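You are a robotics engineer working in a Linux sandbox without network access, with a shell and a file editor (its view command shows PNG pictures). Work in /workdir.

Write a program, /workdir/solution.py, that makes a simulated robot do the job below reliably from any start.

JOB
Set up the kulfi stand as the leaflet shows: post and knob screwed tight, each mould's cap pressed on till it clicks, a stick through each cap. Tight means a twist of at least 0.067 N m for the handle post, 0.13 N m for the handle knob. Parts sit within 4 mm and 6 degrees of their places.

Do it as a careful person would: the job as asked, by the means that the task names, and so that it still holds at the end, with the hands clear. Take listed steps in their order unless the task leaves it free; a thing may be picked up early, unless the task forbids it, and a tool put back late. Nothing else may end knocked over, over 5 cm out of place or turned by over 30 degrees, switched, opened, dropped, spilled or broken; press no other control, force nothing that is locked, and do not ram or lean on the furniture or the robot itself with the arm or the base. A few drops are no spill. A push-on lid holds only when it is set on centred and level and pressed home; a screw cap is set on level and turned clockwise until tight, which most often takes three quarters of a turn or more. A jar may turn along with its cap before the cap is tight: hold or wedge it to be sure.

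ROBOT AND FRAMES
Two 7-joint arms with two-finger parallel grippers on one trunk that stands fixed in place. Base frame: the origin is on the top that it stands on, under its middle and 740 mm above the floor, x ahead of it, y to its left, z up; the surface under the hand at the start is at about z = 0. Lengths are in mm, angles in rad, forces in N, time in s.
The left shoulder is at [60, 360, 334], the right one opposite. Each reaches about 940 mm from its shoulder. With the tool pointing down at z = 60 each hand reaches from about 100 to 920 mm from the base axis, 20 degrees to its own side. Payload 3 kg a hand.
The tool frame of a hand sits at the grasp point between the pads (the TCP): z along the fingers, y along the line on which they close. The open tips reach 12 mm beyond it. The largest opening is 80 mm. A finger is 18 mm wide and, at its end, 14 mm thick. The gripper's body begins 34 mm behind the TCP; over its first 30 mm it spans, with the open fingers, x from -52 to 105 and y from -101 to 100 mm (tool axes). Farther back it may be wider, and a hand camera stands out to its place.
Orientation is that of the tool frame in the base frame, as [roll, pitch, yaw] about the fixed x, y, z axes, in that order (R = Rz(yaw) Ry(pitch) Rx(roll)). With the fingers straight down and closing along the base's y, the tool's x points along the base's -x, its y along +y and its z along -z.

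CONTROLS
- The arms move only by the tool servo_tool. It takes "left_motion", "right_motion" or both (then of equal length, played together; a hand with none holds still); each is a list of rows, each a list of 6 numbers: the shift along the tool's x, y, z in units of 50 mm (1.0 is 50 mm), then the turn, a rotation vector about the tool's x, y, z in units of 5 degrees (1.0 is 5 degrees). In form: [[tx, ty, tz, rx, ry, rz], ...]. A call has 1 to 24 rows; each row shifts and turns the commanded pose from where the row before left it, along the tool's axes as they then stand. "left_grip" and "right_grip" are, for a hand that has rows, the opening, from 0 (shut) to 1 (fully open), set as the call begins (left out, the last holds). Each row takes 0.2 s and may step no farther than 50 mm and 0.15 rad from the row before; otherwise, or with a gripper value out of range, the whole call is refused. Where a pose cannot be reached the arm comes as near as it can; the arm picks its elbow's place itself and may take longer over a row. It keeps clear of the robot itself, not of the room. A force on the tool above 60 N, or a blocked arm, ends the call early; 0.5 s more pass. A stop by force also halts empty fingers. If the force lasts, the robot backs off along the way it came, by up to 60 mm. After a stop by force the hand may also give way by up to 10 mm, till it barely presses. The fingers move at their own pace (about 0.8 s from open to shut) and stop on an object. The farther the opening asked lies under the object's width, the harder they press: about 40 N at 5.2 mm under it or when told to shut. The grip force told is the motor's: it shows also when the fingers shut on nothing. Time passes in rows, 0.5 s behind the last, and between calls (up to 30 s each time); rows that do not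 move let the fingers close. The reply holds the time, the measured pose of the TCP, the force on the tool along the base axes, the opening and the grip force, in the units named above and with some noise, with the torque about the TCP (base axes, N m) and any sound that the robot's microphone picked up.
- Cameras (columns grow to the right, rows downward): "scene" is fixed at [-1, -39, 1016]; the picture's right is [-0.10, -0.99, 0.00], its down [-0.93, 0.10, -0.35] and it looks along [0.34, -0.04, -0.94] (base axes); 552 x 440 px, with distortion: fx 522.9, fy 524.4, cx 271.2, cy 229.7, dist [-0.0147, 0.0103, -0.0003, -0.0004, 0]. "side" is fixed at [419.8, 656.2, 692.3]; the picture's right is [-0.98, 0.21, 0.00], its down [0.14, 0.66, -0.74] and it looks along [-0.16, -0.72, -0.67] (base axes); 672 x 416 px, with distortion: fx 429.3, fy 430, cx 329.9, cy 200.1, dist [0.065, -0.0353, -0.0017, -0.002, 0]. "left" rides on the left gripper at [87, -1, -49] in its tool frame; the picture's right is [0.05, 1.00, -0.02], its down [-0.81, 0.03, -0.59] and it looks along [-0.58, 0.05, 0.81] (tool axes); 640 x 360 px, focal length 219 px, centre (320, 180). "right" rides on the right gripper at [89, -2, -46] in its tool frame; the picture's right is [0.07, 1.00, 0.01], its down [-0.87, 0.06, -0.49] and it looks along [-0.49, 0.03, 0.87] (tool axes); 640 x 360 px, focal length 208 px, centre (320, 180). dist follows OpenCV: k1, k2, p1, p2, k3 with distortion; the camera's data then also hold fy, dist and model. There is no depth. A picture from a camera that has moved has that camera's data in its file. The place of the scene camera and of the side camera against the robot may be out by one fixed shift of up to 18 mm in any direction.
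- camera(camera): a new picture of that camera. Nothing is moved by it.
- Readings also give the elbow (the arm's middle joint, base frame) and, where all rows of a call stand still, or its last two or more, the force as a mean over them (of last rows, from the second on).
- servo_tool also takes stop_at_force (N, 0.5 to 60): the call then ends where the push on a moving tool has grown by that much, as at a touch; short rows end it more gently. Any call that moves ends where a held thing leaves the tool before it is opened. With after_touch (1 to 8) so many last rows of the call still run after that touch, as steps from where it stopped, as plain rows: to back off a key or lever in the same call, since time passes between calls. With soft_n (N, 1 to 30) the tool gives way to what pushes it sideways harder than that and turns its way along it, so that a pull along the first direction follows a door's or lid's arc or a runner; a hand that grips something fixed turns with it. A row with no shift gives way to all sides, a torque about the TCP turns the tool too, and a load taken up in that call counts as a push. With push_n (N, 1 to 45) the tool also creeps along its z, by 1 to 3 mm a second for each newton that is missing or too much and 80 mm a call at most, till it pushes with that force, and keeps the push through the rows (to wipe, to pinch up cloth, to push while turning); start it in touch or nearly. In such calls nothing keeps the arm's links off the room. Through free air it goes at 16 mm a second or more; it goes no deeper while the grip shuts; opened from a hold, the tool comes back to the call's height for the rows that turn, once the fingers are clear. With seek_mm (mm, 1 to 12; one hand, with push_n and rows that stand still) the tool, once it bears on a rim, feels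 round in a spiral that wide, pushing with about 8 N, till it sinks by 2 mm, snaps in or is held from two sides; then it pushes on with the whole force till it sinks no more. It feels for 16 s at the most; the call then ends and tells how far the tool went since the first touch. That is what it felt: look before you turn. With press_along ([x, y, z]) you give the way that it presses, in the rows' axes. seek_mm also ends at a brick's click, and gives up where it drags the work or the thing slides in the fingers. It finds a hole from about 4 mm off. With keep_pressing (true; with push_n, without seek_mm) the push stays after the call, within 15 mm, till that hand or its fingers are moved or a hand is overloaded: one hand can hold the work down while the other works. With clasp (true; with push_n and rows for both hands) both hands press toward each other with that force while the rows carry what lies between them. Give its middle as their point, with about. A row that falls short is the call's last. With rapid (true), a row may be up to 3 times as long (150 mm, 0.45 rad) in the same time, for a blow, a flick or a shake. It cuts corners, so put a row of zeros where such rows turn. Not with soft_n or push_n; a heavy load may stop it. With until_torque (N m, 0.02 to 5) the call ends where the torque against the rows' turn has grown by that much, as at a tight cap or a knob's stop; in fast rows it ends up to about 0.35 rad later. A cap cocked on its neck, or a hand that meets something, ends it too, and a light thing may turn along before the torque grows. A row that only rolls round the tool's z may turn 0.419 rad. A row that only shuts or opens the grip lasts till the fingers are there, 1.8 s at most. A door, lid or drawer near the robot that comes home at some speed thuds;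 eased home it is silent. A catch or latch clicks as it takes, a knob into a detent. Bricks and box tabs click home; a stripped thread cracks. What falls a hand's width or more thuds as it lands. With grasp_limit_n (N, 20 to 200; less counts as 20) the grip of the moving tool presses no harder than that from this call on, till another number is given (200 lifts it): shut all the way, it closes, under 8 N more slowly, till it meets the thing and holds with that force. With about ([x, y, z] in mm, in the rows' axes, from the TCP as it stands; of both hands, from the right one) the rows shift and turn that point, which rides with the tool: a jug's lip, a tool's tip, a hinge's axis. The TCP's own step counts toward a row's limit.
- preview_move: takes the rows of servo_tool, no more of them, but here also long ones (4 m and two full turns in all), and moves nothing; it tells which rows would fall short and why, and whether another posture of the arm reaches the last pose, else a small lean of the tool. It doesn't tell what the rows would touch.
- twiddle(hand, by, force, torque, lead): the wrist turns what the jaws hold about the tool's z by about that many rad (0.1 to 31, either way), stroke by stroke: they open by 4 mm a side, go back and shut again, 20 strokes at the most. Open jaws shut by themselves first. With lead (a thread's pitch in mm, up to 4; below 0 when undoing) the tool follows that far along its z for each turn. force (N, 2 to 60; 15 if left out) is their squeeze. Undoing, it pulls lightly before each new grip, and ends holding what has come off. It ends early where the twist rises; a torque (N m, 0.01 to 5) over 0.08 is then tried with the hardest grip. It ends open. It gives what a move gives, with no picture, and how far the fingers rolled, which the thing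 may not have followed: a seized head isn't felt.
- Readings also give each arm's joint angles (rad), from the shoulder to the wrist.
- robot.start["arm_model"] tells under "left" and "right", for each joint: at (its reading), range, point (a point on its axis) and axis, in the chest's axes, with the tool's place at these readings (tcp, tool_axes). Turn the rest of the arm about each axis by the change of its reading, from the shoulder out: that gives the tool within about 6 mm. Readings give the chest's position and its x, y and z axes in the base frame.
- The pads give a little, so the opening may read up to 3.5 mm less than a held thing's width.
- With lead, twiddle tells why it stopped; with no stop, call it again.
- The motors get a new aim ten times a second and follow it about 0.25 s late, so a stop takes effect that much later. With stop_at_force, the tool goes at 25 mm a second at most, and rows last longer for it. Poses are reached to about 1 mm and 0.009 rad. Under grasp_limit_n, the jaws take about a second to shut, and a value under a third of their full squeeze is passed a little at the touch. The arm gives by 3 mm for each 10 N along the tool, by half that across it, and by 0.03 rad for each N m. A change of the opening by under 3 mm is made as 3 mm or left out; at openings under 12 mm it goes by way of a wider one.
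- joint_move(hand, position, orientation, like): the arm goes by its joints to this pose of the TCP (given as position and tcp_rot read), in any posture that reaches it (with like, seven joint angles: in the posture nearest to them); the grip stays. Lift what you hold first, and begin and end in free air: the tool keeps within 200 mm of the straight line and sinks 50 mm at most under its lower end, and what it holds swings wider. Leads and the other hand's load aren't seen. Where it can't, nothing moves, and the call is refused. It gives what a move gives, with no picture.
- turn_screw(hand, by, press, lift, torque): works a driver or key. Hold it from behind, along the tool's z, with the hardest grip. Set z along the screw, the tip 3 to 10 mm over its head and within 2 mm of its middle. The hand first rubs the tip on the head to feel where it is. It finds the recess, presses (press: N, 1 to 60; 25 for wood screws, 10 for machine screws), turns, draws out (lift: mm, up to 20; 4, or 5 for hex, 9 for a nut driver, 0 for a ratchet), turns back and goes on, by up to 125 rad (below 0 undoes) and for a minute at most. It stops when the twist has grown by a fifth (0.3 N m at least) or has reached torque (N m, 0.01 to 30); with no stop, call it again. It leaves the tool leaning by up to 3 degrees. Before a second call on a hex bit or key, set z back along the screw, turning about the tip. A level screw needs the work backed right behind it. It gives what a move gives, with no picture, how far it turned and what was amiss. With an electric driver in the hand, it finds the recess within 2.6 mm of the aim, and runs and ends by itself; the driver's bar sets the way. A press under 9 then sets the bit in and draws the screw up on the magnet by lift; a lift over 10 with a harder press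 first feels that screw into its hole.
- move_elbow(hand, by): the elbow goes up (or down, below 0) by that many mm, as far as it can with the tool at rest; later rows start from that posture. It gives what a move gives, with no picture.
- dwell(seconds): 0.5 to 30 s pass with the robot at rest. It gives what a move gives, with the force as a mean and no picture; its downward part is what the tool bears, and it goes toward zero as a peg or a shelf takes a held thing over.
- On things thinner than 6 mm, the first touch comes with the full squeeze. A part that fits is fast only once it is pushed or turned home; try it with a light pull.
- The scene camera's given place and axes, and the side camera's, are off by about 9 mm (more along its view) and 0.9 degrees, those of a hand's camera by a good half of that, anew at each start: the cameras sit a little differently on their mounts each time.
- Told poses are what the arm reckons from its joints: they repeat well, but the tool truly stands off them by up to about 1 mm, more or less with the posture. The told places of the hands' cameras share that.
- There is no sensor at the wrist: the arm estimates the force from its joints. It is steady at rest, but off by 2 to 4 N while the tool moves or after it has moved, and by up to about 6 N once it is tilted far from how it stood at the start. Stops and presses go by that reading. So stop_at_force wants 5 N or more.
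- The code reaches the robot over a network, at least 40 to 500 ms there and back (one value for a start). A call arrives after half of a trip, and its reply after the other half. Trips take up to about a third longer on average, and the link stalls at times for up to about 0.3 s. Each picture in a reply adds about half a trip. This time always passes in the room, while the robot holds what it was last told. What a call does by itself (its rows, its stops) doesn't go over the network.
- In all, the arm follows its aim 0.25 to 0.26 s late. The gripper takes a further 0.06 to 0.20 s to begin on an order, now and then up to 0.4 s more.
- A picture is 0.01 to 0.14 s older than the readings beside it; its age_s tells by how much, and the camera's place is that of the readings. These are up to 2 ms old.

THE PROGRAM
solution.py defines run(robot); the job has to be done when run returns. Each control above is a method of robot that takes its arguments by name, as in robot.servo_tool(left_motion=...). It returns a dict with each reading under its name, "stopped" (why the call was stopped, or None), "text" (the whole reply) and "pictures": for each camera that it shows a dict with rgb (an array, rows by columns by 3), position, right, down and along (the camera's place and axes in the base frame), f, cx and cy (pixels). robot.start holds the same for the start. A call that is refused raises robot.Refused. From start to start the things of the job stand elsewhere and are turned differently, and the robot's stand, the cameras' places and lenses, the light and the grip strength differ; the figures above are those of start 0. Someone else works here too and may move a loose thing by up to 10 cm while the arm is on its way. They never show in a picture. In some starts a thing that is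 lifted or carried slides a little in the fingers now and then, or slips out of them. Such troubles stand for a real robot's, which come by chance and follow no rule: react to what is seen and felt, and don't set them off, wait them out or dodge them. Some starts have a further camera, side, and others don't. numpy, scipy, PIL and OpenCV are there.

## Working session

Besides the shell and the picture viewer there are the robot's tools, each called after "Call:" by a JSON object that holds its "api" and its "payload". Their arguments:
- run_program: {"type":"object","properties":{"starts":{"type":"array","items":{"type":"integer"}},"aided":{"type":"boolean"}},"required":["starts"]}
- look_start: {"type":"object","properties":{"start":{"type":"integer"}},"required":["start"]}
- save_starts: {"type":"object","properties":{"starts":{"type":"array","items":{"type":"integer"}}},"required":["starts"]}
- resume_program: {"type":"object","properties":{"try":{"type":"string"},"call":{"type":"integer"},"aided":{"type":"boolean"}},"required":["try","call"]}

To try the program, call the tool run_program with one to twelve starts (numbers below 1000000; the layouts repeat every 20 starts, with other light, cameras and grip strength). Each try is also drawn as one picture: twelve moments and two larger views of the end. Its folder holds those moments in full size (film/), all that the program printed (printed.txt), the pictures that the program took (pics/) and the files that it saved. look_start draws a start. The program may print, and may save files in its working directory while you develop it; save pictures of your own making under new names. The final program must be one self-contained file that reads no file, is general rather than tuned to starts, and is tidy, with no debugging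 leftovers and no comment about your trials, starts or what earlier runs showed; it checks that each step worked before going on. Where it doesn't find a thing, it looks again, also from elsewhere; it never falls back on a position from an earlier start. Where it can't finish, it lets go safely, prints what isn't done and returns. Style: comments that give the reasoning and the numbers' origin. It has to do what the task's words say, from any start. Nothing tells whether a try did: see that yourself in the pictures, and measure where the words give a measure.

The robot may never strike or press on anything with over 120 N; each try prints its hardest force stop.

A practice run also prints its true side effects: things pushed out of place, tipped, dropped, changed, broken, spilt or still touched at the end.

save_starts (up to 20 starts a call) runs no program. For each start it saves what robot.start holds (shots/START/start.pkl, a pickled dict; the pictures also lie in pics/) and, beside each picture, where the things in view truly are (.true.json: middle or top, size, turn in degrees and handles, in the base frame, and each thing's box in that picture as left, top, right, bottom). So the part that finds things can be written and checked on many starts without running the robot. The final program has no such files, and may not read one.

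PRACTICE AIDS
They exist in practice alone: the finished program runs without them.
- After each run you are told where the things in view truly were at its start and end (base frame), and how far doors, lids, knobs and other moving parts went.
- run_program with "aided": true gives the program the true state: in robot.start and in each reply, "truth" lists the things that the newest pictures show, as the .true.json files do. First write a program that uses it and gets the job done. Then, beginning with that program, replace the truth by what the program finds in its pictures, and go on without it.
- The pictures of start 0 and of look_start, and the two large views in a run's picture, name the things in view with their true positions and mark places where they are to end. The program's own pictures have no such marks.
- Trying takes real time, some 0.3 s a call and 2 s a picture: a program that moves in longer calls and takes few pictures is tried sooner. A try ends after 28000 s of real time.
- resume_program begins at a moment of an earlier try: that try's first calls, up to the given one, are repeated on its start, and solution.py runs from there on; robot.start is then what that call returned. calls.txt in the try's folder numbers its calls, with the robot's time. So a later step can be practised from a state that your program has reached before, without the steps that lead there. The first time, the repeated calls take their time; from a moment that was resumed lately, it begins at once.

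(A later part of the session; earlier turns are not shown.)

```bash
cd /workdir/dev; head -c 29000 p3_job.py
```

```text
# ---- the job -------------------------------------------------------------------------------

# Heights at the kit's middle size. `grip`: of the TCP over the part's foot. `entry` and `home`:
# of its foot over the counter, where it can first touch the stand and where it belongs.
# `lean` is the one preferred; it takes the hand's body away from the knob.
Handling = namedtuple("Handling", "count grip entry home lean")
HANDLING = {POST: Handling(1, 66, 67, 56, 0.0), KNOB: Handling(1, 21, 142, 132, 0.0),
            MOULD: Handling(6, 82, 56, 8.5, 0.45), CAP: Handling(6, 13, 93.5, 85, 0.45),
            STICK: Handling(6, 120, 103, 12.3, 0.3)}
TIGHT = {POST: 0.067, KNOB: 0.13}   # N m, from the task
LOOSE_FIT = {POST: 5.5, KNOB: 3.0}  # how far they slip over their studs before the thread takes
BOARD = 8                           # thickness of the boards that most parts stand on
LEANS = (-0.45, -0.3, -0.15, 0.0, 0.15, 0.3, 0.45, 0.6, 0.7, 0.8, 0.9)
TOUCH = 7                           # N; the force reading wanders by up to 4 N on the move
# Views (turn from the arm's bearing, lean, height) so unlike that they show how a camera sits.
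CALIBRATION_VIEWS = ((0, 0.6, 175), (1.3, 0.25, 175), (0, 0, 200), (-1.3, 0.35, 175), (-2.5, 0.25, 175), (-1, 0.45, 260))


class Job:
    def __init__(self, robot):
        self.robot, self.room = robot, Room()
        self.arms = self.left, self.right = Arm(robot, "left", self.room), Arm(robot, "right", self.room)
        self.scale = np.ones(1)
        self.stand = Part(STAND, np.zeros(3), self.scale)
        self.loose = []    # parts seen on the counter
        self.fitted = {}   # parts on the stand, by (kind, seat)
        self.bumps = []    # columns where the fingers met something that the pictures didn't show

    @property
    def counter(self):
        return self.stand.position[2]

    def level(self, height):
        return self.counter + self.scale[0] * height

    def free_seats(self, kind):
        return [seat for seat in range(HANDLING[kind].count) if (kind, seat) not in self.fitted]

    def travel_height(self, arm):
        """Fingertips or load pass 15 over the knob, which at 157 is the highest thing of the kit."""
        hanging = np.linalg.norm(arm.held.place[:3]) + 3 if arm.held else 0
        return self.level(157) + max(hanging, 18) + 15

    def obstacles(self, but=None):
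        parts = [part for part in (self.stand, *self.loose, *self.fitted.values()) if part is not but]
        # The robot keeps its hand about 90 from the axis of an arm's base; a cloth lies in the corner.
        fixed = [[*arm.base[:2], 88, 400] for arm in self.arms] + [[*self.room.place(330, -460)[:2], 100, 60]]
        return [column for part in parts for column in part.columns()] + fixed + Room.MAST + self.bumps

    # ---- looking ---------------------------------------------------------------------------

    def use(self, arm):
        for other in self.arms:
            if other is not arm and not other.parked:
                self.park(other)

    def park(self, arm):
        """Takes the whole arm 460 from the stand; nearer, the robot keeps the other hand off it."""
        poses, good = arm.eased(np.array([[*(arm.base + reach * unit(yaw))[:2], 300, yaw, 0.2] for reach in (300, 440, 580)
                                          for yaw in arm.side * np.arange(-0.6, 1.3, 0.2)]))
        poses = poses[good]
        away = np.min([span(arm.base + share * (poses[:, :3] - arm.base) - self.stand.position) + 150 * (1 - share)
                       for share in (0.33, 0.66, 1)], 0)
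        self.reach_any(arm, poses[np.argsort(0.05 * span(poses - arm.pose) - np.minimum(away, 460))])
        arm.parked = True

    def reach_any(self, arm, poses):
        for pose in poses:
            try:
                return arm.travel(pose, self.travel_height(arm), None if arm.held else 80)
            except NoWay:
                continue
        raise NoWay(f"the {arm.name} arm has no way there")

    def view(self, arm):
        """A picture in which the load, if there is one, is measured and then blanked out."""
        view, part = arm.view(), arm.held
        if part:
            if part.kind in (MOULD, CAP, STICK):
                # Between the pads it can slide along x and z and swing about y.
                fit([view], [part], [(part.place, [2, 0.5, 2, 0.005, 0.03, 0.005])], (10, 4, 2))
            rims = [circle(part.kind.width / 2 + 1.5, height, 12)[0] for height in (-2, part.kind.height)]
            view.hide(part.at(np.concatenate(rims)))
        return view

    def look(self, arm, point, ways=((0, 0.55), (0, 0.3), (0.8, 0.4), (-0.8, 0.4)), height=0):
        """A picture with the point in its upper middle, clear of the fingers; None if out of reach."""
        poses = np.array([[*point[:2], max(height, self.travel_height(arm)), arm.bearing(point) + arm.side * turn, lean]
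                          for turn, lean in ways])
        eye, ray = tool_axes(poses) @ [88, 0, -47], tool_axes(poses) @ [-0.48, 0, 0.88]
        poses[:, :2] -= (eye + ray * (point[2] - poses[:, 2:3] - eye[:, 2:]) / ray[:, 2:])[:, :2]
        poses, good = arm.eased(poses)
        try:
            self.reach_any(arm, poses[good])
        except NoWay:
            return None
        return self.view(arm)

    def look_round(self, arm, point, count=3, distance=70):
        sides = arm.bearing(point) + np.pi / 2 + np.arange(count) * 2 * np.pi / count
        return [view for view in (self.look(arm, point + distance * unit(side)) for side in sides) if view]

    def find_stand(self):
        """The scene camera tells where to look, within about 30; a hand's camera has to agree."""
        start = self.robot.start["pictures"]
        yaw = counter_heading([View(start[name], np.zeros(6)) for name in ("scene", "left", "right")])
        feet = grid(np.array([300, 0, -5]), 300, 4)
        feet, picture = feet[np.abs(feet[:, 0] - 300) < 160], start["scene"]
        for arm in (self.right, self.left) * 3:
            guess = find_empty_stand(View(picture, np.zeros(6)), feet, np.radians(range(0, 60, 10)), (0.95, 1, 1.05), 3)
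            self.stand.place[:] = guess.place
            self.room.anchor(guess.position, yaw)
            self.use(arm)
            if self.sight_stand(arm):
                return self.room.anchor(self.stand.position * [1, 1, 0], yaw)
            self.park(arm)
            feet, picture = feet[span(feet - guess.position) > 60], self.robot.camera(camera="scene")["pictures"]["scene"]
        raise Trouble("the stand was not found")

    def sight_stand(self, arm):
        view = self.look(arm, self.stand.at(50 * UP))
        for reach in (45, 130) if view else ():
            seen = find_empty_stand(view, grid(self.stand.position, reach, 3), np.radians(range(0, 60, 5)),
                                    np.linspace(0.9, 1.1, 6), 2.5)
            if seen.likeness > STAND.least:
                self.stand.place[:], self.scale[:] = seen.place, seen.scale
                return True
        return False

    def calibrate(self, arm):
        """A hand's camera sits some 5 mm and half a degree off its told place. Things that stand
        still must stay put whichever way the hand is turned, and that gives the correction."""
        stand, mount_spread = self.stand, [6, 6, 6, 0.01, 0.01, 0.01]
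        self.use(arm)
        arm.mount[:] = 0
        if not self.sight_stand(arm):
            raise Trouble("the stand was not found")
        views = [self.look(arm, stand.at(50 * UP), [(turn, lean)], height) for turn, lean, height in CALIBRATION_VIEWS]
        views, matches = [view for view in views if view], []
        for view in views:
            seen = find_empty_stand(view, grid(stand.position, 28, 2), stand.place[5] + np.linspace(-0.04, 0.04, 3),
                                    self.scale + np.linspace(-0.04, 0.04, 5), 2)
            fit([view], [seen], [(seen.place, [3, 3, 10, 0, 0, 0.03])], (3, 2))
            matches.append(match(view, seen, 2)._replace(part=stand))
        free = [(arm.mount, mount_spread), (stand.place, [20, 20, 10, 0, 0, 0.1]), (self.scale, 0.05)]
        adjust(matches, [(array, array.copy(), spread) for array, spread in free], 2)
        if len(views) < 4 or min(likeness([view], stand, stand.position[None], 2)[0] for view in views) < 0.8 * STAND.least:
            raise Trouble("the pictures of the stand don't agree")
        # Highlights wander on the stand; the plain edges of moulds and caps make it exact.
        side = self.room.place(0, arm.side * 240) + self.counter * UP
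        more = views + self.look_round(arm, side, distance=110)
        self.note(more, side, 480, (MOULD, CAP))
        marks = [part for part in self.loose if part.kind in (MOULD, CAP)]
        fit(more, marks if len(marks) > 3 else marks + [stand], [(arm.mount, mount_spread)]
            + [(part.place, [5, 5, 5, 0.05 * (part.kind is CAP), 0.05 * (part.kind is CAP), 0]) for part in marks], (3, 2, 2))
        fit(views, [stand], free[1:], (2, 2, 2))
        self.note(more, side, 330)

    def note(self, views, middle, reach, kinds=tuple(HANDLING)):
        """Renews what is known of the loose parts round this place."""
        for kind in kinds:
            feet = grid([*middle[:2], self.counter], reach, 2.5 if kind is STICK else 3, (0, BOARD))
            # The leaflet shows printed parts, and the robot has dark and bright round things of its own.
            taken = [self.stand.columns()[0]] + [[*arm.base[:2], 85, 400] for arm in self.arms]
            feet = feet[(self.room.gap(feet) > 0) & (gap_to_columns(feet, taken) > 0)]
            wanted = len(self.free_seats(kind)) - sum(bool(arm.held) and arm.held.kind is kind for arm in self.arms)
            parts = spot(views, kind, self.scale, feet) if wanted else []
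            parts += [old for old in self.loose if old.kind is kind and span(old.position - middle) > reach - 5
                      and all(span(old.position - new.position) > 12 for new in parts)]
            parts.sort(key=lambda part: -part.likeness)
            self.loose = [part for part in self.loose if part.kind is not kind] + parts[:wanted]

    def survey(self, arm, middle):
        views = self.look_round(arm, middle)
        if len(views) < 2:
            raise NoWay(f"the {arm.name} hand can't look there")
        self.note(views, middle, 160)
        return views

    def search(self, kind):
        """Looks over the counter, patch by patch, till a part of this kind is known."""
        side = -1 if kind in (CAP, STICK) else 1
        for left in (200 * side, 400 * side, 0, -200 * side, -400 * side):
            for ahead in (-170, 90, -40):
                if any(part.kind is kind for part in self.loose):
                    return
                middle = self.room.place(ahead, left)
                arm = min(self.arms, key=lambda arm: span(arm.base - middle))
                self.use(arm)
                try:
                    self.survey(arm, middle)
                except NoWay:
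                    continue
        if not any(part.kind is kind for part in self.loose):
            raise Trouble(f"no upright {kind.name} was found")

    def marks(self):
        """What shows of the stand and of the parts on it."""
        tops = [self.fitted.get((CAP, seat)) or self.fitted.get((MOULD, seat)) for seat in range(6)]
        tops = [part for part in tops if part]
        return tops if len(tops) > 2 else tops + [self.stand]

    def track_stand(self, views):
        """Finds the stand anew, and tells how far its seats have moved."""
        stand, before, place = self.stand, self.stand.at(SEATS), self.stand.place.copy()
        for reach, step, turns in ((4, 2, range(-30, 30, 2)), (130, 3.5, range(-44, 45, 4))):
            if views and align(views, stand, self.marks(), grid(place[:3], reach, step), place[5] + np.radians(turns)) > 1:
                fit(views, self.marks(), [(stand.place, [3, 3, 0, 0, 0, 0.05])], (4, 2, 2))
                return span(stand.at(SEATS) - before).max()
        stand.place[:] = place
        raise Trouble("the stand is not to be seen")

    def inspect(self, arm):
        views = self.look_round(arm, self.stand.at(70 * UP), 2, 55)
        self.track_stand(views)
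        return views

    # ---- planning --------------------------------------------------------------------------

    def seat_foot(self, kind, seat):
        """Where the part's foot belongs, in the stand's axes: on the axis of what it goes onto."""
        under = self.fitted.get(({CAP: MOULD, STICK: CAP}.get(kind), seat))
        middle = under.place if under else self.scale * SEATS[seat] * (kind is MOULD)
        return np.array([*middle[:2], self.scale[0] * HANDLING[kind].home])

    def stances(self, arm, point, lean, opening, columns, lift, sweep=0.0):
        """Poses at the point, of every yaw that the arm and the things around allow, and their costs."""
        turns = np.radians(np.arange(-210, 211, 7.5))
        poses = np.array([[*point, arm.bearing(point) + turn, lean] for turn in turns])
        joints, good = arm.upright(poses)
        good &= arm.upright(shifted(poses, up=lift))[1]
        if sweep:
            good &= arm.upright(shifted(poses, turn=-sweep))[1]
        poses, turns, joints = poses[good], turns[good], joints[good]
        gaps = clearance(poses, opening, columns)
        # Room for the hand counts most, up to 9 mm of it; then an easy wrist.
        costs = 0.5 * np.maximum(9 - gaps, 0) ** 2 + 0.5 * np.abs(turns - sweep / 2) + 3 * joints[:, 4] ** 2
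        return poses[gaps > 1], costs[gaps > 1]

    def can_reach(self, arm, pose, opening, columns):
        way = arm.route(arm.pose, pose, self.travel_height(arm))
        return clearance(way, opening, columns).min() > 0 and arm.can_follow(way) and arm.robot_can_follow(way)

    def placings(self, arm, kind, lean):
        """(cost, seat, pose) for setting such a part on the stand, the cheapest first."""
        options, width = [], self.scale[0] * kind.width
        for seat in self.free_seats(kind):
            foot = self.stand.position + self.stand.axes @ self.seat_foot(kind, seat)
            poses, costs = self.stances(arm, foot + self.grip_height(kind, lean) * UP, lean, release_opening(width),
                                        self.obstacles(), self.level(160) - foot[2], 0.9 * (kind in TIGHT))
            options += [(cost, seat, pose) for cost, pose in zip(costs, poses)]
        return sorted(options, key=lambda option: option[0])

    def choose_seat(self, arm, kind, options):
        """Of the seats that are fairly easy to serve, the one nearest the arm's base comes first:
        it leaves the fewest stances, and its neighbours would take some of those away."""
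        def urgency(option):
            return option[0] + 0.08 * span(option[2][:3] - arm.base)
        for _, seat, pose in spaced(sorted(options, key=urgency)):
            if self.can_reach(arm, pose, release_opening(self.scale[0] * kind.width), self.obstacles()):
                return seat, pose
        return None

    def grip_height(self, kind, lean):
        """At least so high that the fingertips (12 long, 18 wide) stay 2 over the part's foot."""
        return max(self.scale[0] * HANDLING[kind].grip, 2 + 12 * np.cos(lean) + 9 * abs(np.sin(lean)))

    def choose_grasp(self, arm, part, views):
        """The best pose to take the part, with a lean that also suits a free seat, if there is one."""
        columns, opening, options, placings = self.obstacles(but=part), part.width + 13, [], {}
        for lean in LEANS:
            point = part.position + self.grip_height(part.kind, lean) * part.axes[:, 2]
            poses, costs = self.stances(arm, point, lean, opening, columns, 45)
            if len(poses):
                placings[lean] = self.placings(arm, part.kind, lean)
                costs += placings[lean][0][0] if placings[lean] else 100
                costs += 6 * abs(lean - HANDLING[part.kind].lean) + 80 * np.abs(tool_axes(poses)[:, :, 1] @ part.axes[:, 2])
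                if part.kind in (KNOB, CAP):
                    costs += 25 * darkness_beside(views, part, poses[:, 3])
                options += [(cost, lean, pose) for cost, pose in zip(costs, poses)]
        fallback, unfit = None, set()
        for _, lean, pose in spaced(sorted(options, key=lambda option: option[0])):
            if lean not in unfit and self.can_reach(arm, pose, opening, columns):
                if self.choose_seat(arm, part.kind, placings[lean]):
                    return pose, True
                fallback = pose if fallback is None else fallback
                unfit.add(lean)
        if fallback is None:
            raise NoWay(f"the {arm.name} hand can't get at a {part.kind.name}")
        return fallback, False

    # ---- handling --------------------------------------------------------------------------

    def nearest(self, kind, point):
        parts = [part for part in self.loose if part.kind is kind and span(part.position - point) < 60]
        if not parts:
            raise Trouble(f"a {kind.name} is no longer where it was")
        return min(parts, key=lambda part: span(part.position - point))

    def take(self, kind, attempt):
        """Picks up a part of this kind. Those near an arm's base allow few leans and go first."""
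        self.search(kind)
        choices = sorted(((arm, part) for arm in self.arms for part in self.loose if part.kind is kind),
                         key=lambda choice: span(choice[1].position - choice[0].base))
        arm, part = choices[attempt // 2 % len(choices)]
        self.use(arm)
        views = self.survey(arm, part.at(UP * kind.height / 2))
        part = self.nearest(kind, part.position)
        pose, has_seat = self.choose_grasp(arm, part, views)
        if not has_seat:
            self.turn_stand()
            raise Trouble("no free seat was within reach")

        # A last look from just above it: someone may have moved it while the hand was on its way.
        expected, lift = part.position, part.at(UP * kind.height)[2] - pose[2] + 28
        arm.travel(shifted(pose, up=lift), self.travel_height(arm), part.width + 13)
        view = arm.view()
        if likeness([view], part, grid(expected, 2, 1)).max() < 0.7 * kind.least:
            raise Trouble(f"a {kind.name} is no longer where it was")
        refine(views + [view], part)
        pose = shifted(pose, part.position - expected)
        arm.settle(shifted(pose, up=lift - 8))
        if arm.move(pose, 6, rest=1, stop_at_force=TOUCH) and arm.pose[2] > pose[2] + 2:
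            self.bumps += [[*(arm.position + side * arm.axes[:, 1] * (arm.opening / 2 + 7))[:2], 7, arm.pose[2] - 8]
                           for side in (-1, 1)]
            raise Trouble(f"the fingers met something beside a {kind.name}")
        arm.grip(0)
        if not -5 < arm.opening - part.width < 3 or arm.opening < 2:
            raise Trouble(f"the grip missed a {kind.name}")
        self.loose.remove(part)
        arm.held, arm.source, self.bumps = part.held_by(arm), arm.pose, []
        # The flat pads centre the part between them and square it to their faces.
        arm.held.place[1] = 0
        arm.held.rest_axes = tool_axes(np.array([0, 0, 0, 0, upright_lean(arm.held)])).T
        arm.move(shifted(arm.pose, up=45), 15)
        return arm

    def bring(self, arm):
        """Carries the load to just over a free seat; returns the seat and the pose that seats it."""
        part, kind = arm.held, arm.held.kind
        self.use(arm)
        arm.rise(self.travel_height(arm))
        choice = self.choose_seat(arm, kind, self.placings(arm, kind, upright_lean(part)))
        if not choice:
            self.turn_stand()
            raise Trouble("no free seat was within reach")
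        seat, pose = choice

        def seated():
            home = np.array([0, 0, 0, pose[3], upright_lean(part)])
            foot = self.stand.position + self.stand.axes @ self.seat_foot(kind, seat)
            return shifted(home, foot - tool_axes(home) @ part.place[:3])

        def check():
            known = self.stand.place.copy()
            if self.track_stand([self.view(arm)]) > 3:
                self.inspect(arm)
                raise Trouble("the stand has been moved")
            if self.stand in self.marks():
                # One slanting picture of the bare, shiny stand is worth less than two from above.
                self.stand.place[:] = known

        arm.travel(shifted(seated(), up=self.travel_height(arm) - seated()[2]), self.travel_height(arm))
        check()
        over = self.scale[0] * (HANDLING[kind].entry - HANDLING[kind].home)
        arm.move(shifted(seated(), up=over + 14), 25, rest=1)
        check()
        arm.settle(shifted(seated(), up=over + 8))
        return seat, seated()

    def lower(self, arm, home, beyond=4.0):
        """Goes down till something bears, the last 6 mm slowly; tells how far over `home` that was."""
        slow = shifted(home, up=6)
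        way = line(slow, shifted(home, up=-beyond), 2)
        arm.play(np.r_[line(arm.aim, slow, 5), way] if arm.aim[2] > slow[2] else way, stop_at_force=TOUCH)
        return arm.pose[2] - home[2]

    def let_go(self, arm):
        """Opens only a little, for the neighbours stand close, and draws straight up."""
        arm.grip(release_opening(arm.opening))
        arm.held = None
        arm.move(shifted(arm.pose, up=45), 15)

    def start_thread(self, arm, home):
        """Slips post or knob over its stud and gives it a first turn, so that it stays there."""
        kind = arm.held.kind
        stud_top = self.scale[0] * (HANDLING[kind].entry - HANDLING[kind].home)
        slipped = shifted(home, up=stud_top - self.scale[0] * LOOSE_FIT[kind])
        enough, heights = 0.6 * LOOSE_FIT[kind], []
        sideways = tool_axes(home)[:, 1]
        for shift in [0, 5 * sideways, 0, *(2 * unit(np.arange(6) * np.pi / 3))]:
            if heights:
                arm.move(shifted(arm.pose, up=10))
                arm.settle(shifted(slipped, shift, up=arm.pose[2] - slipped[2]))
            heights.append(self.lower(arm, shifted(slipped, shift), 8))
            # If it has slid in the fingers, a touch beside the hole tells where the stud's top is.
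            if heights[-1] < (LOOSE_FIT[kind] if len(heights) < 3 else heights[1]) - enough:
                arm.move(shifted(arm.pose, up=-2, turn=-0.9), turn=0.08, pressing=True)
                arm.move(shifted(arm.aim, up=2))
                return self.let_go(arm)
        raise Trouble(f"the {kind.name} did not find its stud")

    def press_cap(self, arm, home):
        """The arm gives about 1 mm to 2 N, so each step past the touch adds some 8 N."""
        arm.heard = ""
        if self.lower(arm, home, 3) > 6:
            raise Trouble("a cap met the mould's rim")
        touch = arm.aim
        for depth in (5, 9, 13):
            arm.move(shifted(touch, up=-depth), 2, rest=2, pressing=True)
            if "snap" in arm.heard:
                break
        arm.move(shifted(touch, up=min(arm.pose[2] - touch[2], 0)), 4)
        self.let_go(arm)

    def push_cap(self, arm, home):
        """For a cap too stiff for the pads' friction: the shut fingertips push on its boss."""
        boss = shifted(home, up=self.level(HANDLING[CAP].home + CAP.height) + self.grip_height(CAP, home[4]) - 2 - home[2])
        arm.settle(shifted(boss, up=20))
        arm.grip(0)
        self.lower(arm, boss)
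        touch, rest = arm.aim, arm.push
        while "snap" not in arm.heard and arm.push - rest < 42 and touch[2] - arm.aim[2] < 26:
            arm.move(shifted(arm.aim, up=-3), 2, rest=2, pressing=True)
        arm.move(shifted(touch, up=30), 8)

    def add(self, kind, attempt):
        """Puts one more part of this kind on the stand, and sees that it sits where it belongs."""
        arm = next((arm for arm in self.arms if arm.held), None) or self.take(kind, attempt)
        seat, home = self.bring(arm)
        if kind in TIGHT:
            self.start_thread(arm, home)
        elif kind is CAP:
            self.press_cap(arm, home)
            if "snap" not in arm.heard:
                self.push_cap(arm, home)
        else:
            if self.lower(arm, home, 8) > 6:
                raise Trouble(f"a {kind.name} did not go in")
            self.let_go(arm)
        part = Part(STICK_END if kind is STICK else kind, self.seat_foot(kind, seat), self.scale, self.stand)
        self.fitted[kind, seat] = part
        views = self.inspect(arm)
        if kind not in TIGHT:
            refine(views, part, 2)

    # ---- screwing --------------------------------------------------------------------------

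    def over_handle(self, kind):
        """Brings a free hand, open and upright, round post or knob. Returns the arm, the pose from
        which it can turn farthest clockwise, and how far that is."""
        for arm in sorted((arm for arm in self.arms if not arm.held), key=lambda arm: arm.parked):
            point = self.stand.at(UP * (HANDLING[kind].home + HANDLING[kind].grip + 2))
            yaws = self.stances(arm, point, 0.0, 50, self.obstacles(self.fitted[kind, 0]), 60)[0][:, 3]
            yaws = max(np.split(yaws, np.flatnonzero(np.diff(yaws) > 0.2) + 1), key=len)[1:-1]
            if len(yaws) < 12:
                continue
            if arm.parked:
                self.use(arm)
                self.inspect(arm)
            pose = np.array([*self.stand.position[:2], point[2], yaws[-1], 0])
            arm.travel(shifted(pose, up=50), self.travel_height(arm), self.scale[0] * kind.width + 16)
            arm.settle(shifted(pose, up=45))
            if arm.move(pose, 6, rest=1, stop_at_force=TOUCH):
                raise Trouble(f"the fingers met the {kind.name}")
            for stroke in np.arange(min(yaws[-1] - yaws[0], 4.7), 0.6, -0.6):
                if arm.robot_can_follow(line(pose, shifted(pose, up=-8, turn=-stroke), turn=0.2)):
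                    arm.settle(pose, pressing=False)
                    arm.aim, arm.aim_axes = pose, tool_axes(pose)
                    return arm, pose, stroke
            arm.move(shifted(pose, up=50))
        raise NoWay(f"no hand can turn the {kind.name}")

    def tighten(self, kind):
        """Screws the part down in strokes. Left alone the stand spins along at under 0.1 N m, so the
        hand also presses it on the counter: 8 mm of the arm's give are 15 N, which hold 0.4 N m.
        That it slips beyond this spares the thread."""
        arm, pose, stroke = self.over_handle(kind)
        opening, depth, turned = self.scale[0] * kind.width + 12, 8, 0.0

        def turn(by, pace, readings, **stop):
            """One stroke. The twist read after letting go is the joint's own friction."""
            arm.grip(0, pressing=True)
            if not -5 < arm.opening - self.scale[0] * kind.width < 3:
                raise Trouble(f"the {kind.name} is not on its stud")
            arm.move(shifted(pose, up=-depth), 4, pressing=True)
            stopped = arm.move(shifted(pose, up=-depth, turn=-by), turn=pace, pressing=True, **stop)
            twist, yaw = arm.mean_twist(readings), arm.aim[3]
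            arm.move(shifted(arm.aim, up=pose[2] - arm.aim[2]), 8, pressing=True)
            arm.grip(opening, pressing=True)
            twist -= arm.mean_twist(readings)
            arm.move(np.array([*pose[:3], yaw, 0]), pressing=True)
            arm.move(pose, turn=0.38, pressing=True)
            return stopped, twist, pose[3] - yaw

        # Either thread takes about six turns at the most.
        while turned < 11 * 2 * np.pi:
            stopped, twist, by = turn(stroke, 0.2, 1, until_torque=0.3)
            turned += max(by, 2)
            if stopped or twist > 0.15:
                # The reading is good to about 0.04 N m; twice that is the margin.
                if turn(0.3, 0.03, 4)[1] > TIGHT[kind] + 0.08:
                    arm.move(shifted(pose, up=50))
                    self.inspect(arm)
                    return
                depth = min(depth + 2, 14)
        raise Trouble(f"the {kind.name} does not get tight")

    def turn_stand(self):
        """Turns the stand by its knob to bring other seats into reach; clockwise keeps the knob tight."""
        if (KNOB, 0) not in self.fitted:
            return
        arm, pose, stroke = self.over_handle(KNOB)
        turned = shifted(pose, turn=-min(stroke, 1.6))
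        arm.grip(0, pressing=True)
        arm.move(turned, turn=0.1, rest=1, pressing=True)
        self.stand.place[5] += turned[3] - pose[3]
        self.let_go(arm)
        self.inspect(arm)

    # ---- the whole -------------------------------------------------------------------------

    def persist(self, step, attempts=8):
        for attempt in range(attempts):
            try:
                return step(attempt)
            except (Trouble, self.robot.Refused) as trouble:
                p
```

```bash
cd /workdir/dev; tail -c 3300 p3_job.py; cat fake.py; cat data.py; cat lg; cat survey0.py; ls /tmp/w | head -80; ls /workdir /workdir/runs
```

```text
min(stroke, 1.6))
        arm.grip(0, pressing=True)
        arm.move(turned, turn=0.1, rest=1, pressing=True)
        self.stand.place[5] += turned[3] - pose[3]
        self.let_go(arm)
        self.inspect(arm)

    # ---- the whole -------------------------------------------------------------------------

    def persist(self, step, attempts=8):
        for attempt in range(attempts):
            try:
                return step(attempt)
            except (Trouble, self.robot.Refused) as trouble:
                print(f"Trying again: {trouble}")
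                reason = trouble
                self.recover()
        raise Trouble(reason)

    def recover(self):
        """Gets the working hand up into free air, with its load if it still has it."""
        for arm in self.arms:
            if arm.parked:
                continue
            arm.relax()
            if arm.held and arm.opening < max(arm.held.width - 6, 2):
                arm.held = None
            if not arm.held and arm.squeeze > 5:
                arm.grip(release_opening(arm.opening))
            arm.rise(self.travel_height(arm))

    def assemble(self):
        self.find_stand()
        self.persist(lambda _: self.calibrate(self.right), 3)
        self.persist(lambda _: self.calibrate(self.left), 3)
        for kind, handling in HANDLING.items():
            for _ in range(handling.count):
                self.persist(lambda attempt: self.add(kind, attempt))
            if kind in TIGHT:
                self.persist(lambda _: self.tighten(kind), 3)

    def withdraw(self):
        for arm in self.arms:
            if not arm.parked:
                self.park(arm)


def release_opening(width):
    """Under 12 mm the gripper opens by way of a wider opening."""
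    return max(width + 6, 14)


def upright_lean(held):
    """The lean at which the hand holds this load upright."""
    axis = held.holder.axes.T @ held.axes[:, 2]
    return np.arctan2(axis[0], -axis[2])


def spaced(options, most=14):
    """The first options (..., pose) that aren't nearly the same as one before them."""
    kept = []
    for option in options:
        if all(np.abs((option[-1] - other[-1]) / [20, 20, 20, 0.2, 0.05]).max() > 1 for other in kept):
            kept.append(option)
            if len(kept) == most:
                break
    return kept


def darkness_beside(views, part, yaws):
    """How much darker than the rest of its surroundings it is where the fingers would come down.
    What is in their way down there is dark: the edge of a board or base plate, an empty socket."""
    def ground(yaws):
        patch = np.array([[x, y * (part.width / 2 + out)] for x in (-12, 0, 12) for y in (-1, 1) for out in (7, 15, 22)])
        points = part.position + patch[:, :1] * unit(yaws)[:, None] + patch[:, 1:] * unit(yaws + np.pi / 2)[:, None]
        colours = np.ma.masked_invalid([view.colour(view.pixels(points)) for view in views])
        return colours.mean(0).filled(colours.mean())
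    pale = np.percentile(ground(np.arange(12) * np.pi / 12), 75, axis=(0, 1))
    return np.clip(2.5 * (0.85 - (ground(yaws) / pale).min(-1)), 0, 1).mean(1)


def run(robot):
    job = Job(robot)
    try:
        job.assemble()
    except Trouble as trouble:
        print("Not done:", trouble)
    job.withdraw()
"""Kinematic stand-in for the robot, to check routes offline."""
import pickle, json, glob, numpy as np
from scipy.spatial.transform import Rotation as Ro
class Fake:
    class Refused(Exception): pass
    def __init__(s, n, M):
        s.start = pickle.load(open(f'/workdir/shots/{n}/start.pkl', 'rb')); s.M = M
        s.start['truth'] = json.load(open(f'/workdir/shots/{n}/pics/000_scene.true.json'))['things']
        s.d = dict(s.start); s.a = {h: M.Arm(s, h, M.Room()) for h in ('left', 'right')}
    def camera(s, camera): return s.start
    def preview_move(s, **k): return {}
    def joint_move(s, hand, position, orientation, like):
        s.d[hand + '_joint angles'] = like; s.a[hand].read(s.d); return s.d
    def servo_tool(s, **k):
        for h, a in s.a.items():
            for r in k.get(h + '_motion', []):
                r = np.array(r); assert np.linalg.norm(r[:3]) <= 1 and np.linalg.norm(r[3:]) * np.radians(5) <= 0.15, r
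                s.d[h + '_position'] = a.position + a.axes @ r[:3] * 50
                s.d[h + '_tcp_rot'] = Ro.from_matrix(a.axes @ Ro.from_rotvec(np.radians(5 * r[3:])).as_matrix()).as_euler('xyz')
                a.read(s.d); s.d[h + '_joint angles'] = a.solve(a.joints[None], a.pose[None])[0][0]; a.read(s.d)
        return s.d
import pickle, glob, json, numpy as np, cv2
KIND={'kulfi stand':'stand','kulfi mould':'mould','kulfi stick':'stick','handle post':'post','handle knob':'knob','kulfi mould cap':'cap'}
def surveys():
    out={}
    for f in sorted(glob.glob('/workdir/runs/02[78]_start*/data.pkl')):
        n=int(f.split('start')[1].split('/')[0]); d=pickle.load(open(f,'rb')); T=[]
        for v in d:
            for t in v['truth']:
                if t['name'] in KIND and not any(u['name']==t['name'] and np.hypot(*np.subtract(u['centre'],t['centre'])[:2])<5 for u in T): T.append(dict(t,kind=KIND[t['name']]))
        out[n]=(d,T)
    return dict(sorted(out.items()))
def proj(p,X):
    d=np.asarray(X)-p['position']; z=d@p['along']; return np.array([p['cx']+p['f']*(d@p['right'])/z,p['cy']+p['f']*(d@p['down'])/z])
def crop(im,c,h,size):
    c=np.round(c).astype(int); b=cv2.copyMakeBorder(im,400,400,400,400,0)[c[1]+400-h:c[1]+400+h,c[0]+400-h:c[0]+400+h]
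    return cv2.resize(b,(size,size),interpolation=cv2.INTER_CUBIC)
def sheet(ims,cols,out,gamma=0.7):
    ims=list(ims)
    while len(ims)%cols: ims.append(np.zeros_like(ims[0]))
    im=np.vstack([np.hstack(ims[i:i+cols]) for i in range(0,len(ims),cols)])
    cv2.imwrite(out,(255*(im[...,::-1]/255.)**gamma).astype(np.uint8))
def mkview(M,v,mount):
    w=M.View(v['pic'],mount); w.rgb=v['pic']['rgb']; w.tag=v['tag']; w.arm=v['arm']
    for s in (-1,1):
        o=v['opening']/2
        c=np.array([[x,s*(o+y),z] for x in (-13,13) for y,z in ((-2,14),(18,14),(-2,-36),(32,-36))])
        w.hide(v['p']+c@v['R'].T)
    return w
def draw(M,w,parts,z=2):
    im=cv2.resize(np.nan_to_num(w.colours-15).clip(0,255).astype(np.uint8),None,fx=z,fy=z,interpolation=cv2.INTER_CUBIC)
    for p in parts:
        pts,_=M.outline(p.kind,(w.eye-p.foot)@p.axes/p.scale,48)
        for q in (w.pixels(p.at(pts))+0.5)*z-0.5:
            if np.abs(q).max()<1e4: cv2.circle(im,(int(q[0]*16),int(q[1]*16)),14,(255,0,0),-1,cv2.LINE_AA,4)
    return im
#!/bin/bash
D=$(ls -d /workdir/runs/* | tail -1); echo $D $(date +%H:%M); cat $D/log.txt | sed 's/  */ /g; s/\[ /[/g; s/ \]/]/g' | cut -c1-${1:-230} | tail -${2:-70}; cat $D/printed.txt | tail -5


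import pickle
np.set_printoptions(precision=2, suppress=True, linewidth=200)
LOG = open('log.txt', 'w')
def log(*a): print(*a, file=LOG, flush=True)
def run(robot):
    room = Room(); L, R = Arm(robot, 'left', room), Arm(robot, 'right', room); data = []
    def snap(a, tag):
        d = robot.camera(camera=a.name); p = d['pictures'][a.name]
        data.append(dict(arm=a.name, tag=tag, pic=p, p=a.position, R=a.axes, truth=d['truth'], opening=a.opening, q=a.joints))
        log(a.name, tag, a.pose, a.joints, a.room_gap(a.joints[None]))
    def visit(a, pose, tag):
        pose, ok = a.eased(np.array([pose], float))
        if not ok[0]: log('skip', tag, pose); return
        way = a.route(a.pose, pose[0], 170)
        if not a.can_follow(way): log('model no', tag, pose); return
        if not a.robot_can_follow(way): log('robot no', tag, pose); return
        try: a.travel(pose[0], 170, 80); snap(a, tag); return True
        except Trouble as e: log('TROUBLE', tag, pose, e)
    def aimed(a, pt, z, twist, lean):
        pose = np.array([*pt[:2], z, a.bearing(pt) + twist, lean]); A = tool_axes(pose)
        cam = A @ [88, 0, -47]; ray = A @ [-0.42, 0, 0.91]
        hit = cam + ray * (pt[2] - z - cam[2]) / ray[2]
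        pose[:2] -= hit[:2]; return pose
    def polar(a, r, az, z, lean): return np.array([*(a.base + r * unit(az))[:2], z, az, lean])
    def park(a):
        poses, ok = a.eased(np.array([polar(a, r, a.side * az, 300, 0.2) for az in np.arange(-0.6, 1.3, 0.2) for r in (300, 440, 580)]))
        poses = poses[ok]
        far = np.min([span(a.base + f * (poses[:, :3] - a.base) - S) + 150 * (1 - f) for f in (0.33, 0.66, 1)], 0)
        for k in np.argsort(-np.minimum(far, 460) + 0.05 * span(poses - a.pose))[:8]:
            if visit(a, poses[k], 'park'): log('far', far[k]); return
    st = [t for t in robot.start['truth'] if t['name'].endswith('stand')][0]
    S = np.array([*st['centre'][:2], 0.]); room.anchor(S, np.radians(st['yaw'] + 90))
    log('start gaps', L.room_gap(L.joints[None]), R.room_gap(R.joints[None]))
    for r, az, z, lean in ((400, -0.6, 250, 0.3), (300, -0.45, 270, 0.6), (300, -1.0, 270, 0.6), (400, -0.95, 270, 0.4)):
        visit(L, polar(L, r, az, z, lean), 'wide')
    park(R)
    views = ((0, 0.6, 175), (1.3, 0.25, 175), (0, 0.0, 200), (-1.3, 0.35, 175), (-2.5, 0.25, 175), (-1.0, 0.45, 260))
    for twist, lean, z in views: visit(L, aimed(L, S + 50 * UP, z, twist, lean), 'stand')
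    for u, v in ((-160, 300), (-60, 180), (60, 220), (40, 360)): visit(L, aimed(L, room.place(u, v), 240, 0, 0.55), 'board')
    park(L)
    for u, v, z, lean in ((20, -380, 260, 0.55), (-100, -260, 260, 0.6), (80, -260, 220, 0.3), (20, -150, 260, 0.55)):
        visit(R, aimed(R, room.place(u, v), z, 0, lean), 'board')
    for twist, lean, z in views: visit(R, aimed(R, S + 50 * UP, z, -twist, lean), 'stand')
    pickle.dump(data, open('data.pkl', 'wb'))
cal.py
cal1.pkl
cal2.pkl
cal2.py
data.pkl
det.py
geo.py
lib.py
log.txt
ref.py
t.py
t2.py
/workdir:
dev
pics
runs
shots
solution.py
start0
v

/workdir/runs:
002_start0
003_start0
005_start3
006_start3
007_start3
008_start3
009_start3
010_start3
011_start3
012_start3
013_start3
014_start3
015_start3
016_start3
017_start3
018_start3
019_start3
020_start3
021_start3
022_start3
023_start3
024_start3
025_start3
026_start3
027_start26
027_start35
028_start20
028_start21
028_start22
028_start24
028_start25
028_start27
028_start28
028_start30
028_start31
028_start32
```

View /workdir/start0/pics/000_scene.png

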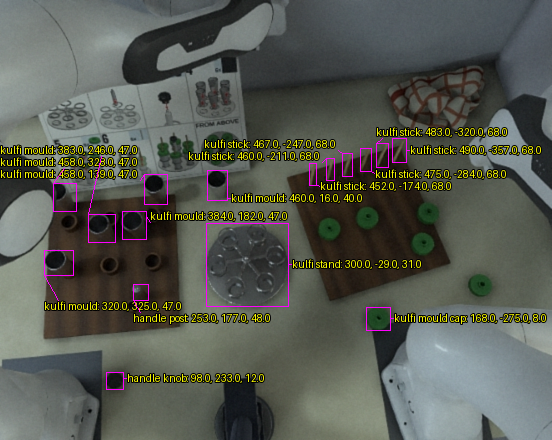

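```bash
cd /workdir; ls runs/025_start3; tail -5 runs/025_start3/calls.txt | cut -c1-300; cat runs/025_start3/printed.txt | tail -5 | cut -c1-400; python3 -c "
import pickle
s=pickle.load(open('shots/3/start.pkl','rb')); print(s.keys()); print(s['text'][:1500])"
```

```text
calls.txt
film
film.png
log.txt
pics
printed.txt
solution.py
454 628.4 s servo_tool
455 629.7 s servo_tool
456 629.9 s camera
457 631.0 s servo_tool
458 631.2 s camera
dict_keys(['stopped', 'text', 'clock', 'left_position', 'left_tcp_rot', 'left_ft_force', 'left_torque', 'left_opening', 'left_finger_force', 'left_joint angles', 'left_elbow', 'right_position', 'right_tcp_rot', 'right_ft_force', 'right_torque', 'right_opening', 'right_finger_force', 'right_joint angles', 'right_elbow', 'chest position', 'chest axes', 'pictures', 'arm_model'])
clock: 0.0
left_position: [558.2, -45.3, 339.9]
left_tcp_rot: [3.142, 0.0, -3.14]
left_ft_force: [0.0, 0.0, 0.0]
left_torque: [0.0, 0.0, 0.0]
left_opening: 80.1
left_finger_force: 0.0
left_joint angles: [0.637, 0.284, 0.052, 1.67, -0.016, 1.189, 0.695]
left_elbow: [192.1, 256.9, 614.2]
right_position: [408.5, -460.0, 327.8]
right_tcp_rot: [3.141, 0.0, 3.142]
right_ft_force: [0.0, 0.0, 0.0]
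right_torque: [0.0, 0.0, 0.0]
right_opening: 80.1
right_finger_force: 0.1
right_joint angles: [-0.288, -0.576, 0.007, 2.639, 0.005, 1.079, -0.283]
right_elbow: [-38.1, -330.1, 644.1]
chest position: [-0.0, 0.1, 334.0]
chest axes: [[1.0, 0.0005, 0.0], [-0.0005, 1.0, 0.0], [0.0, 0.0, 1.0]]
```

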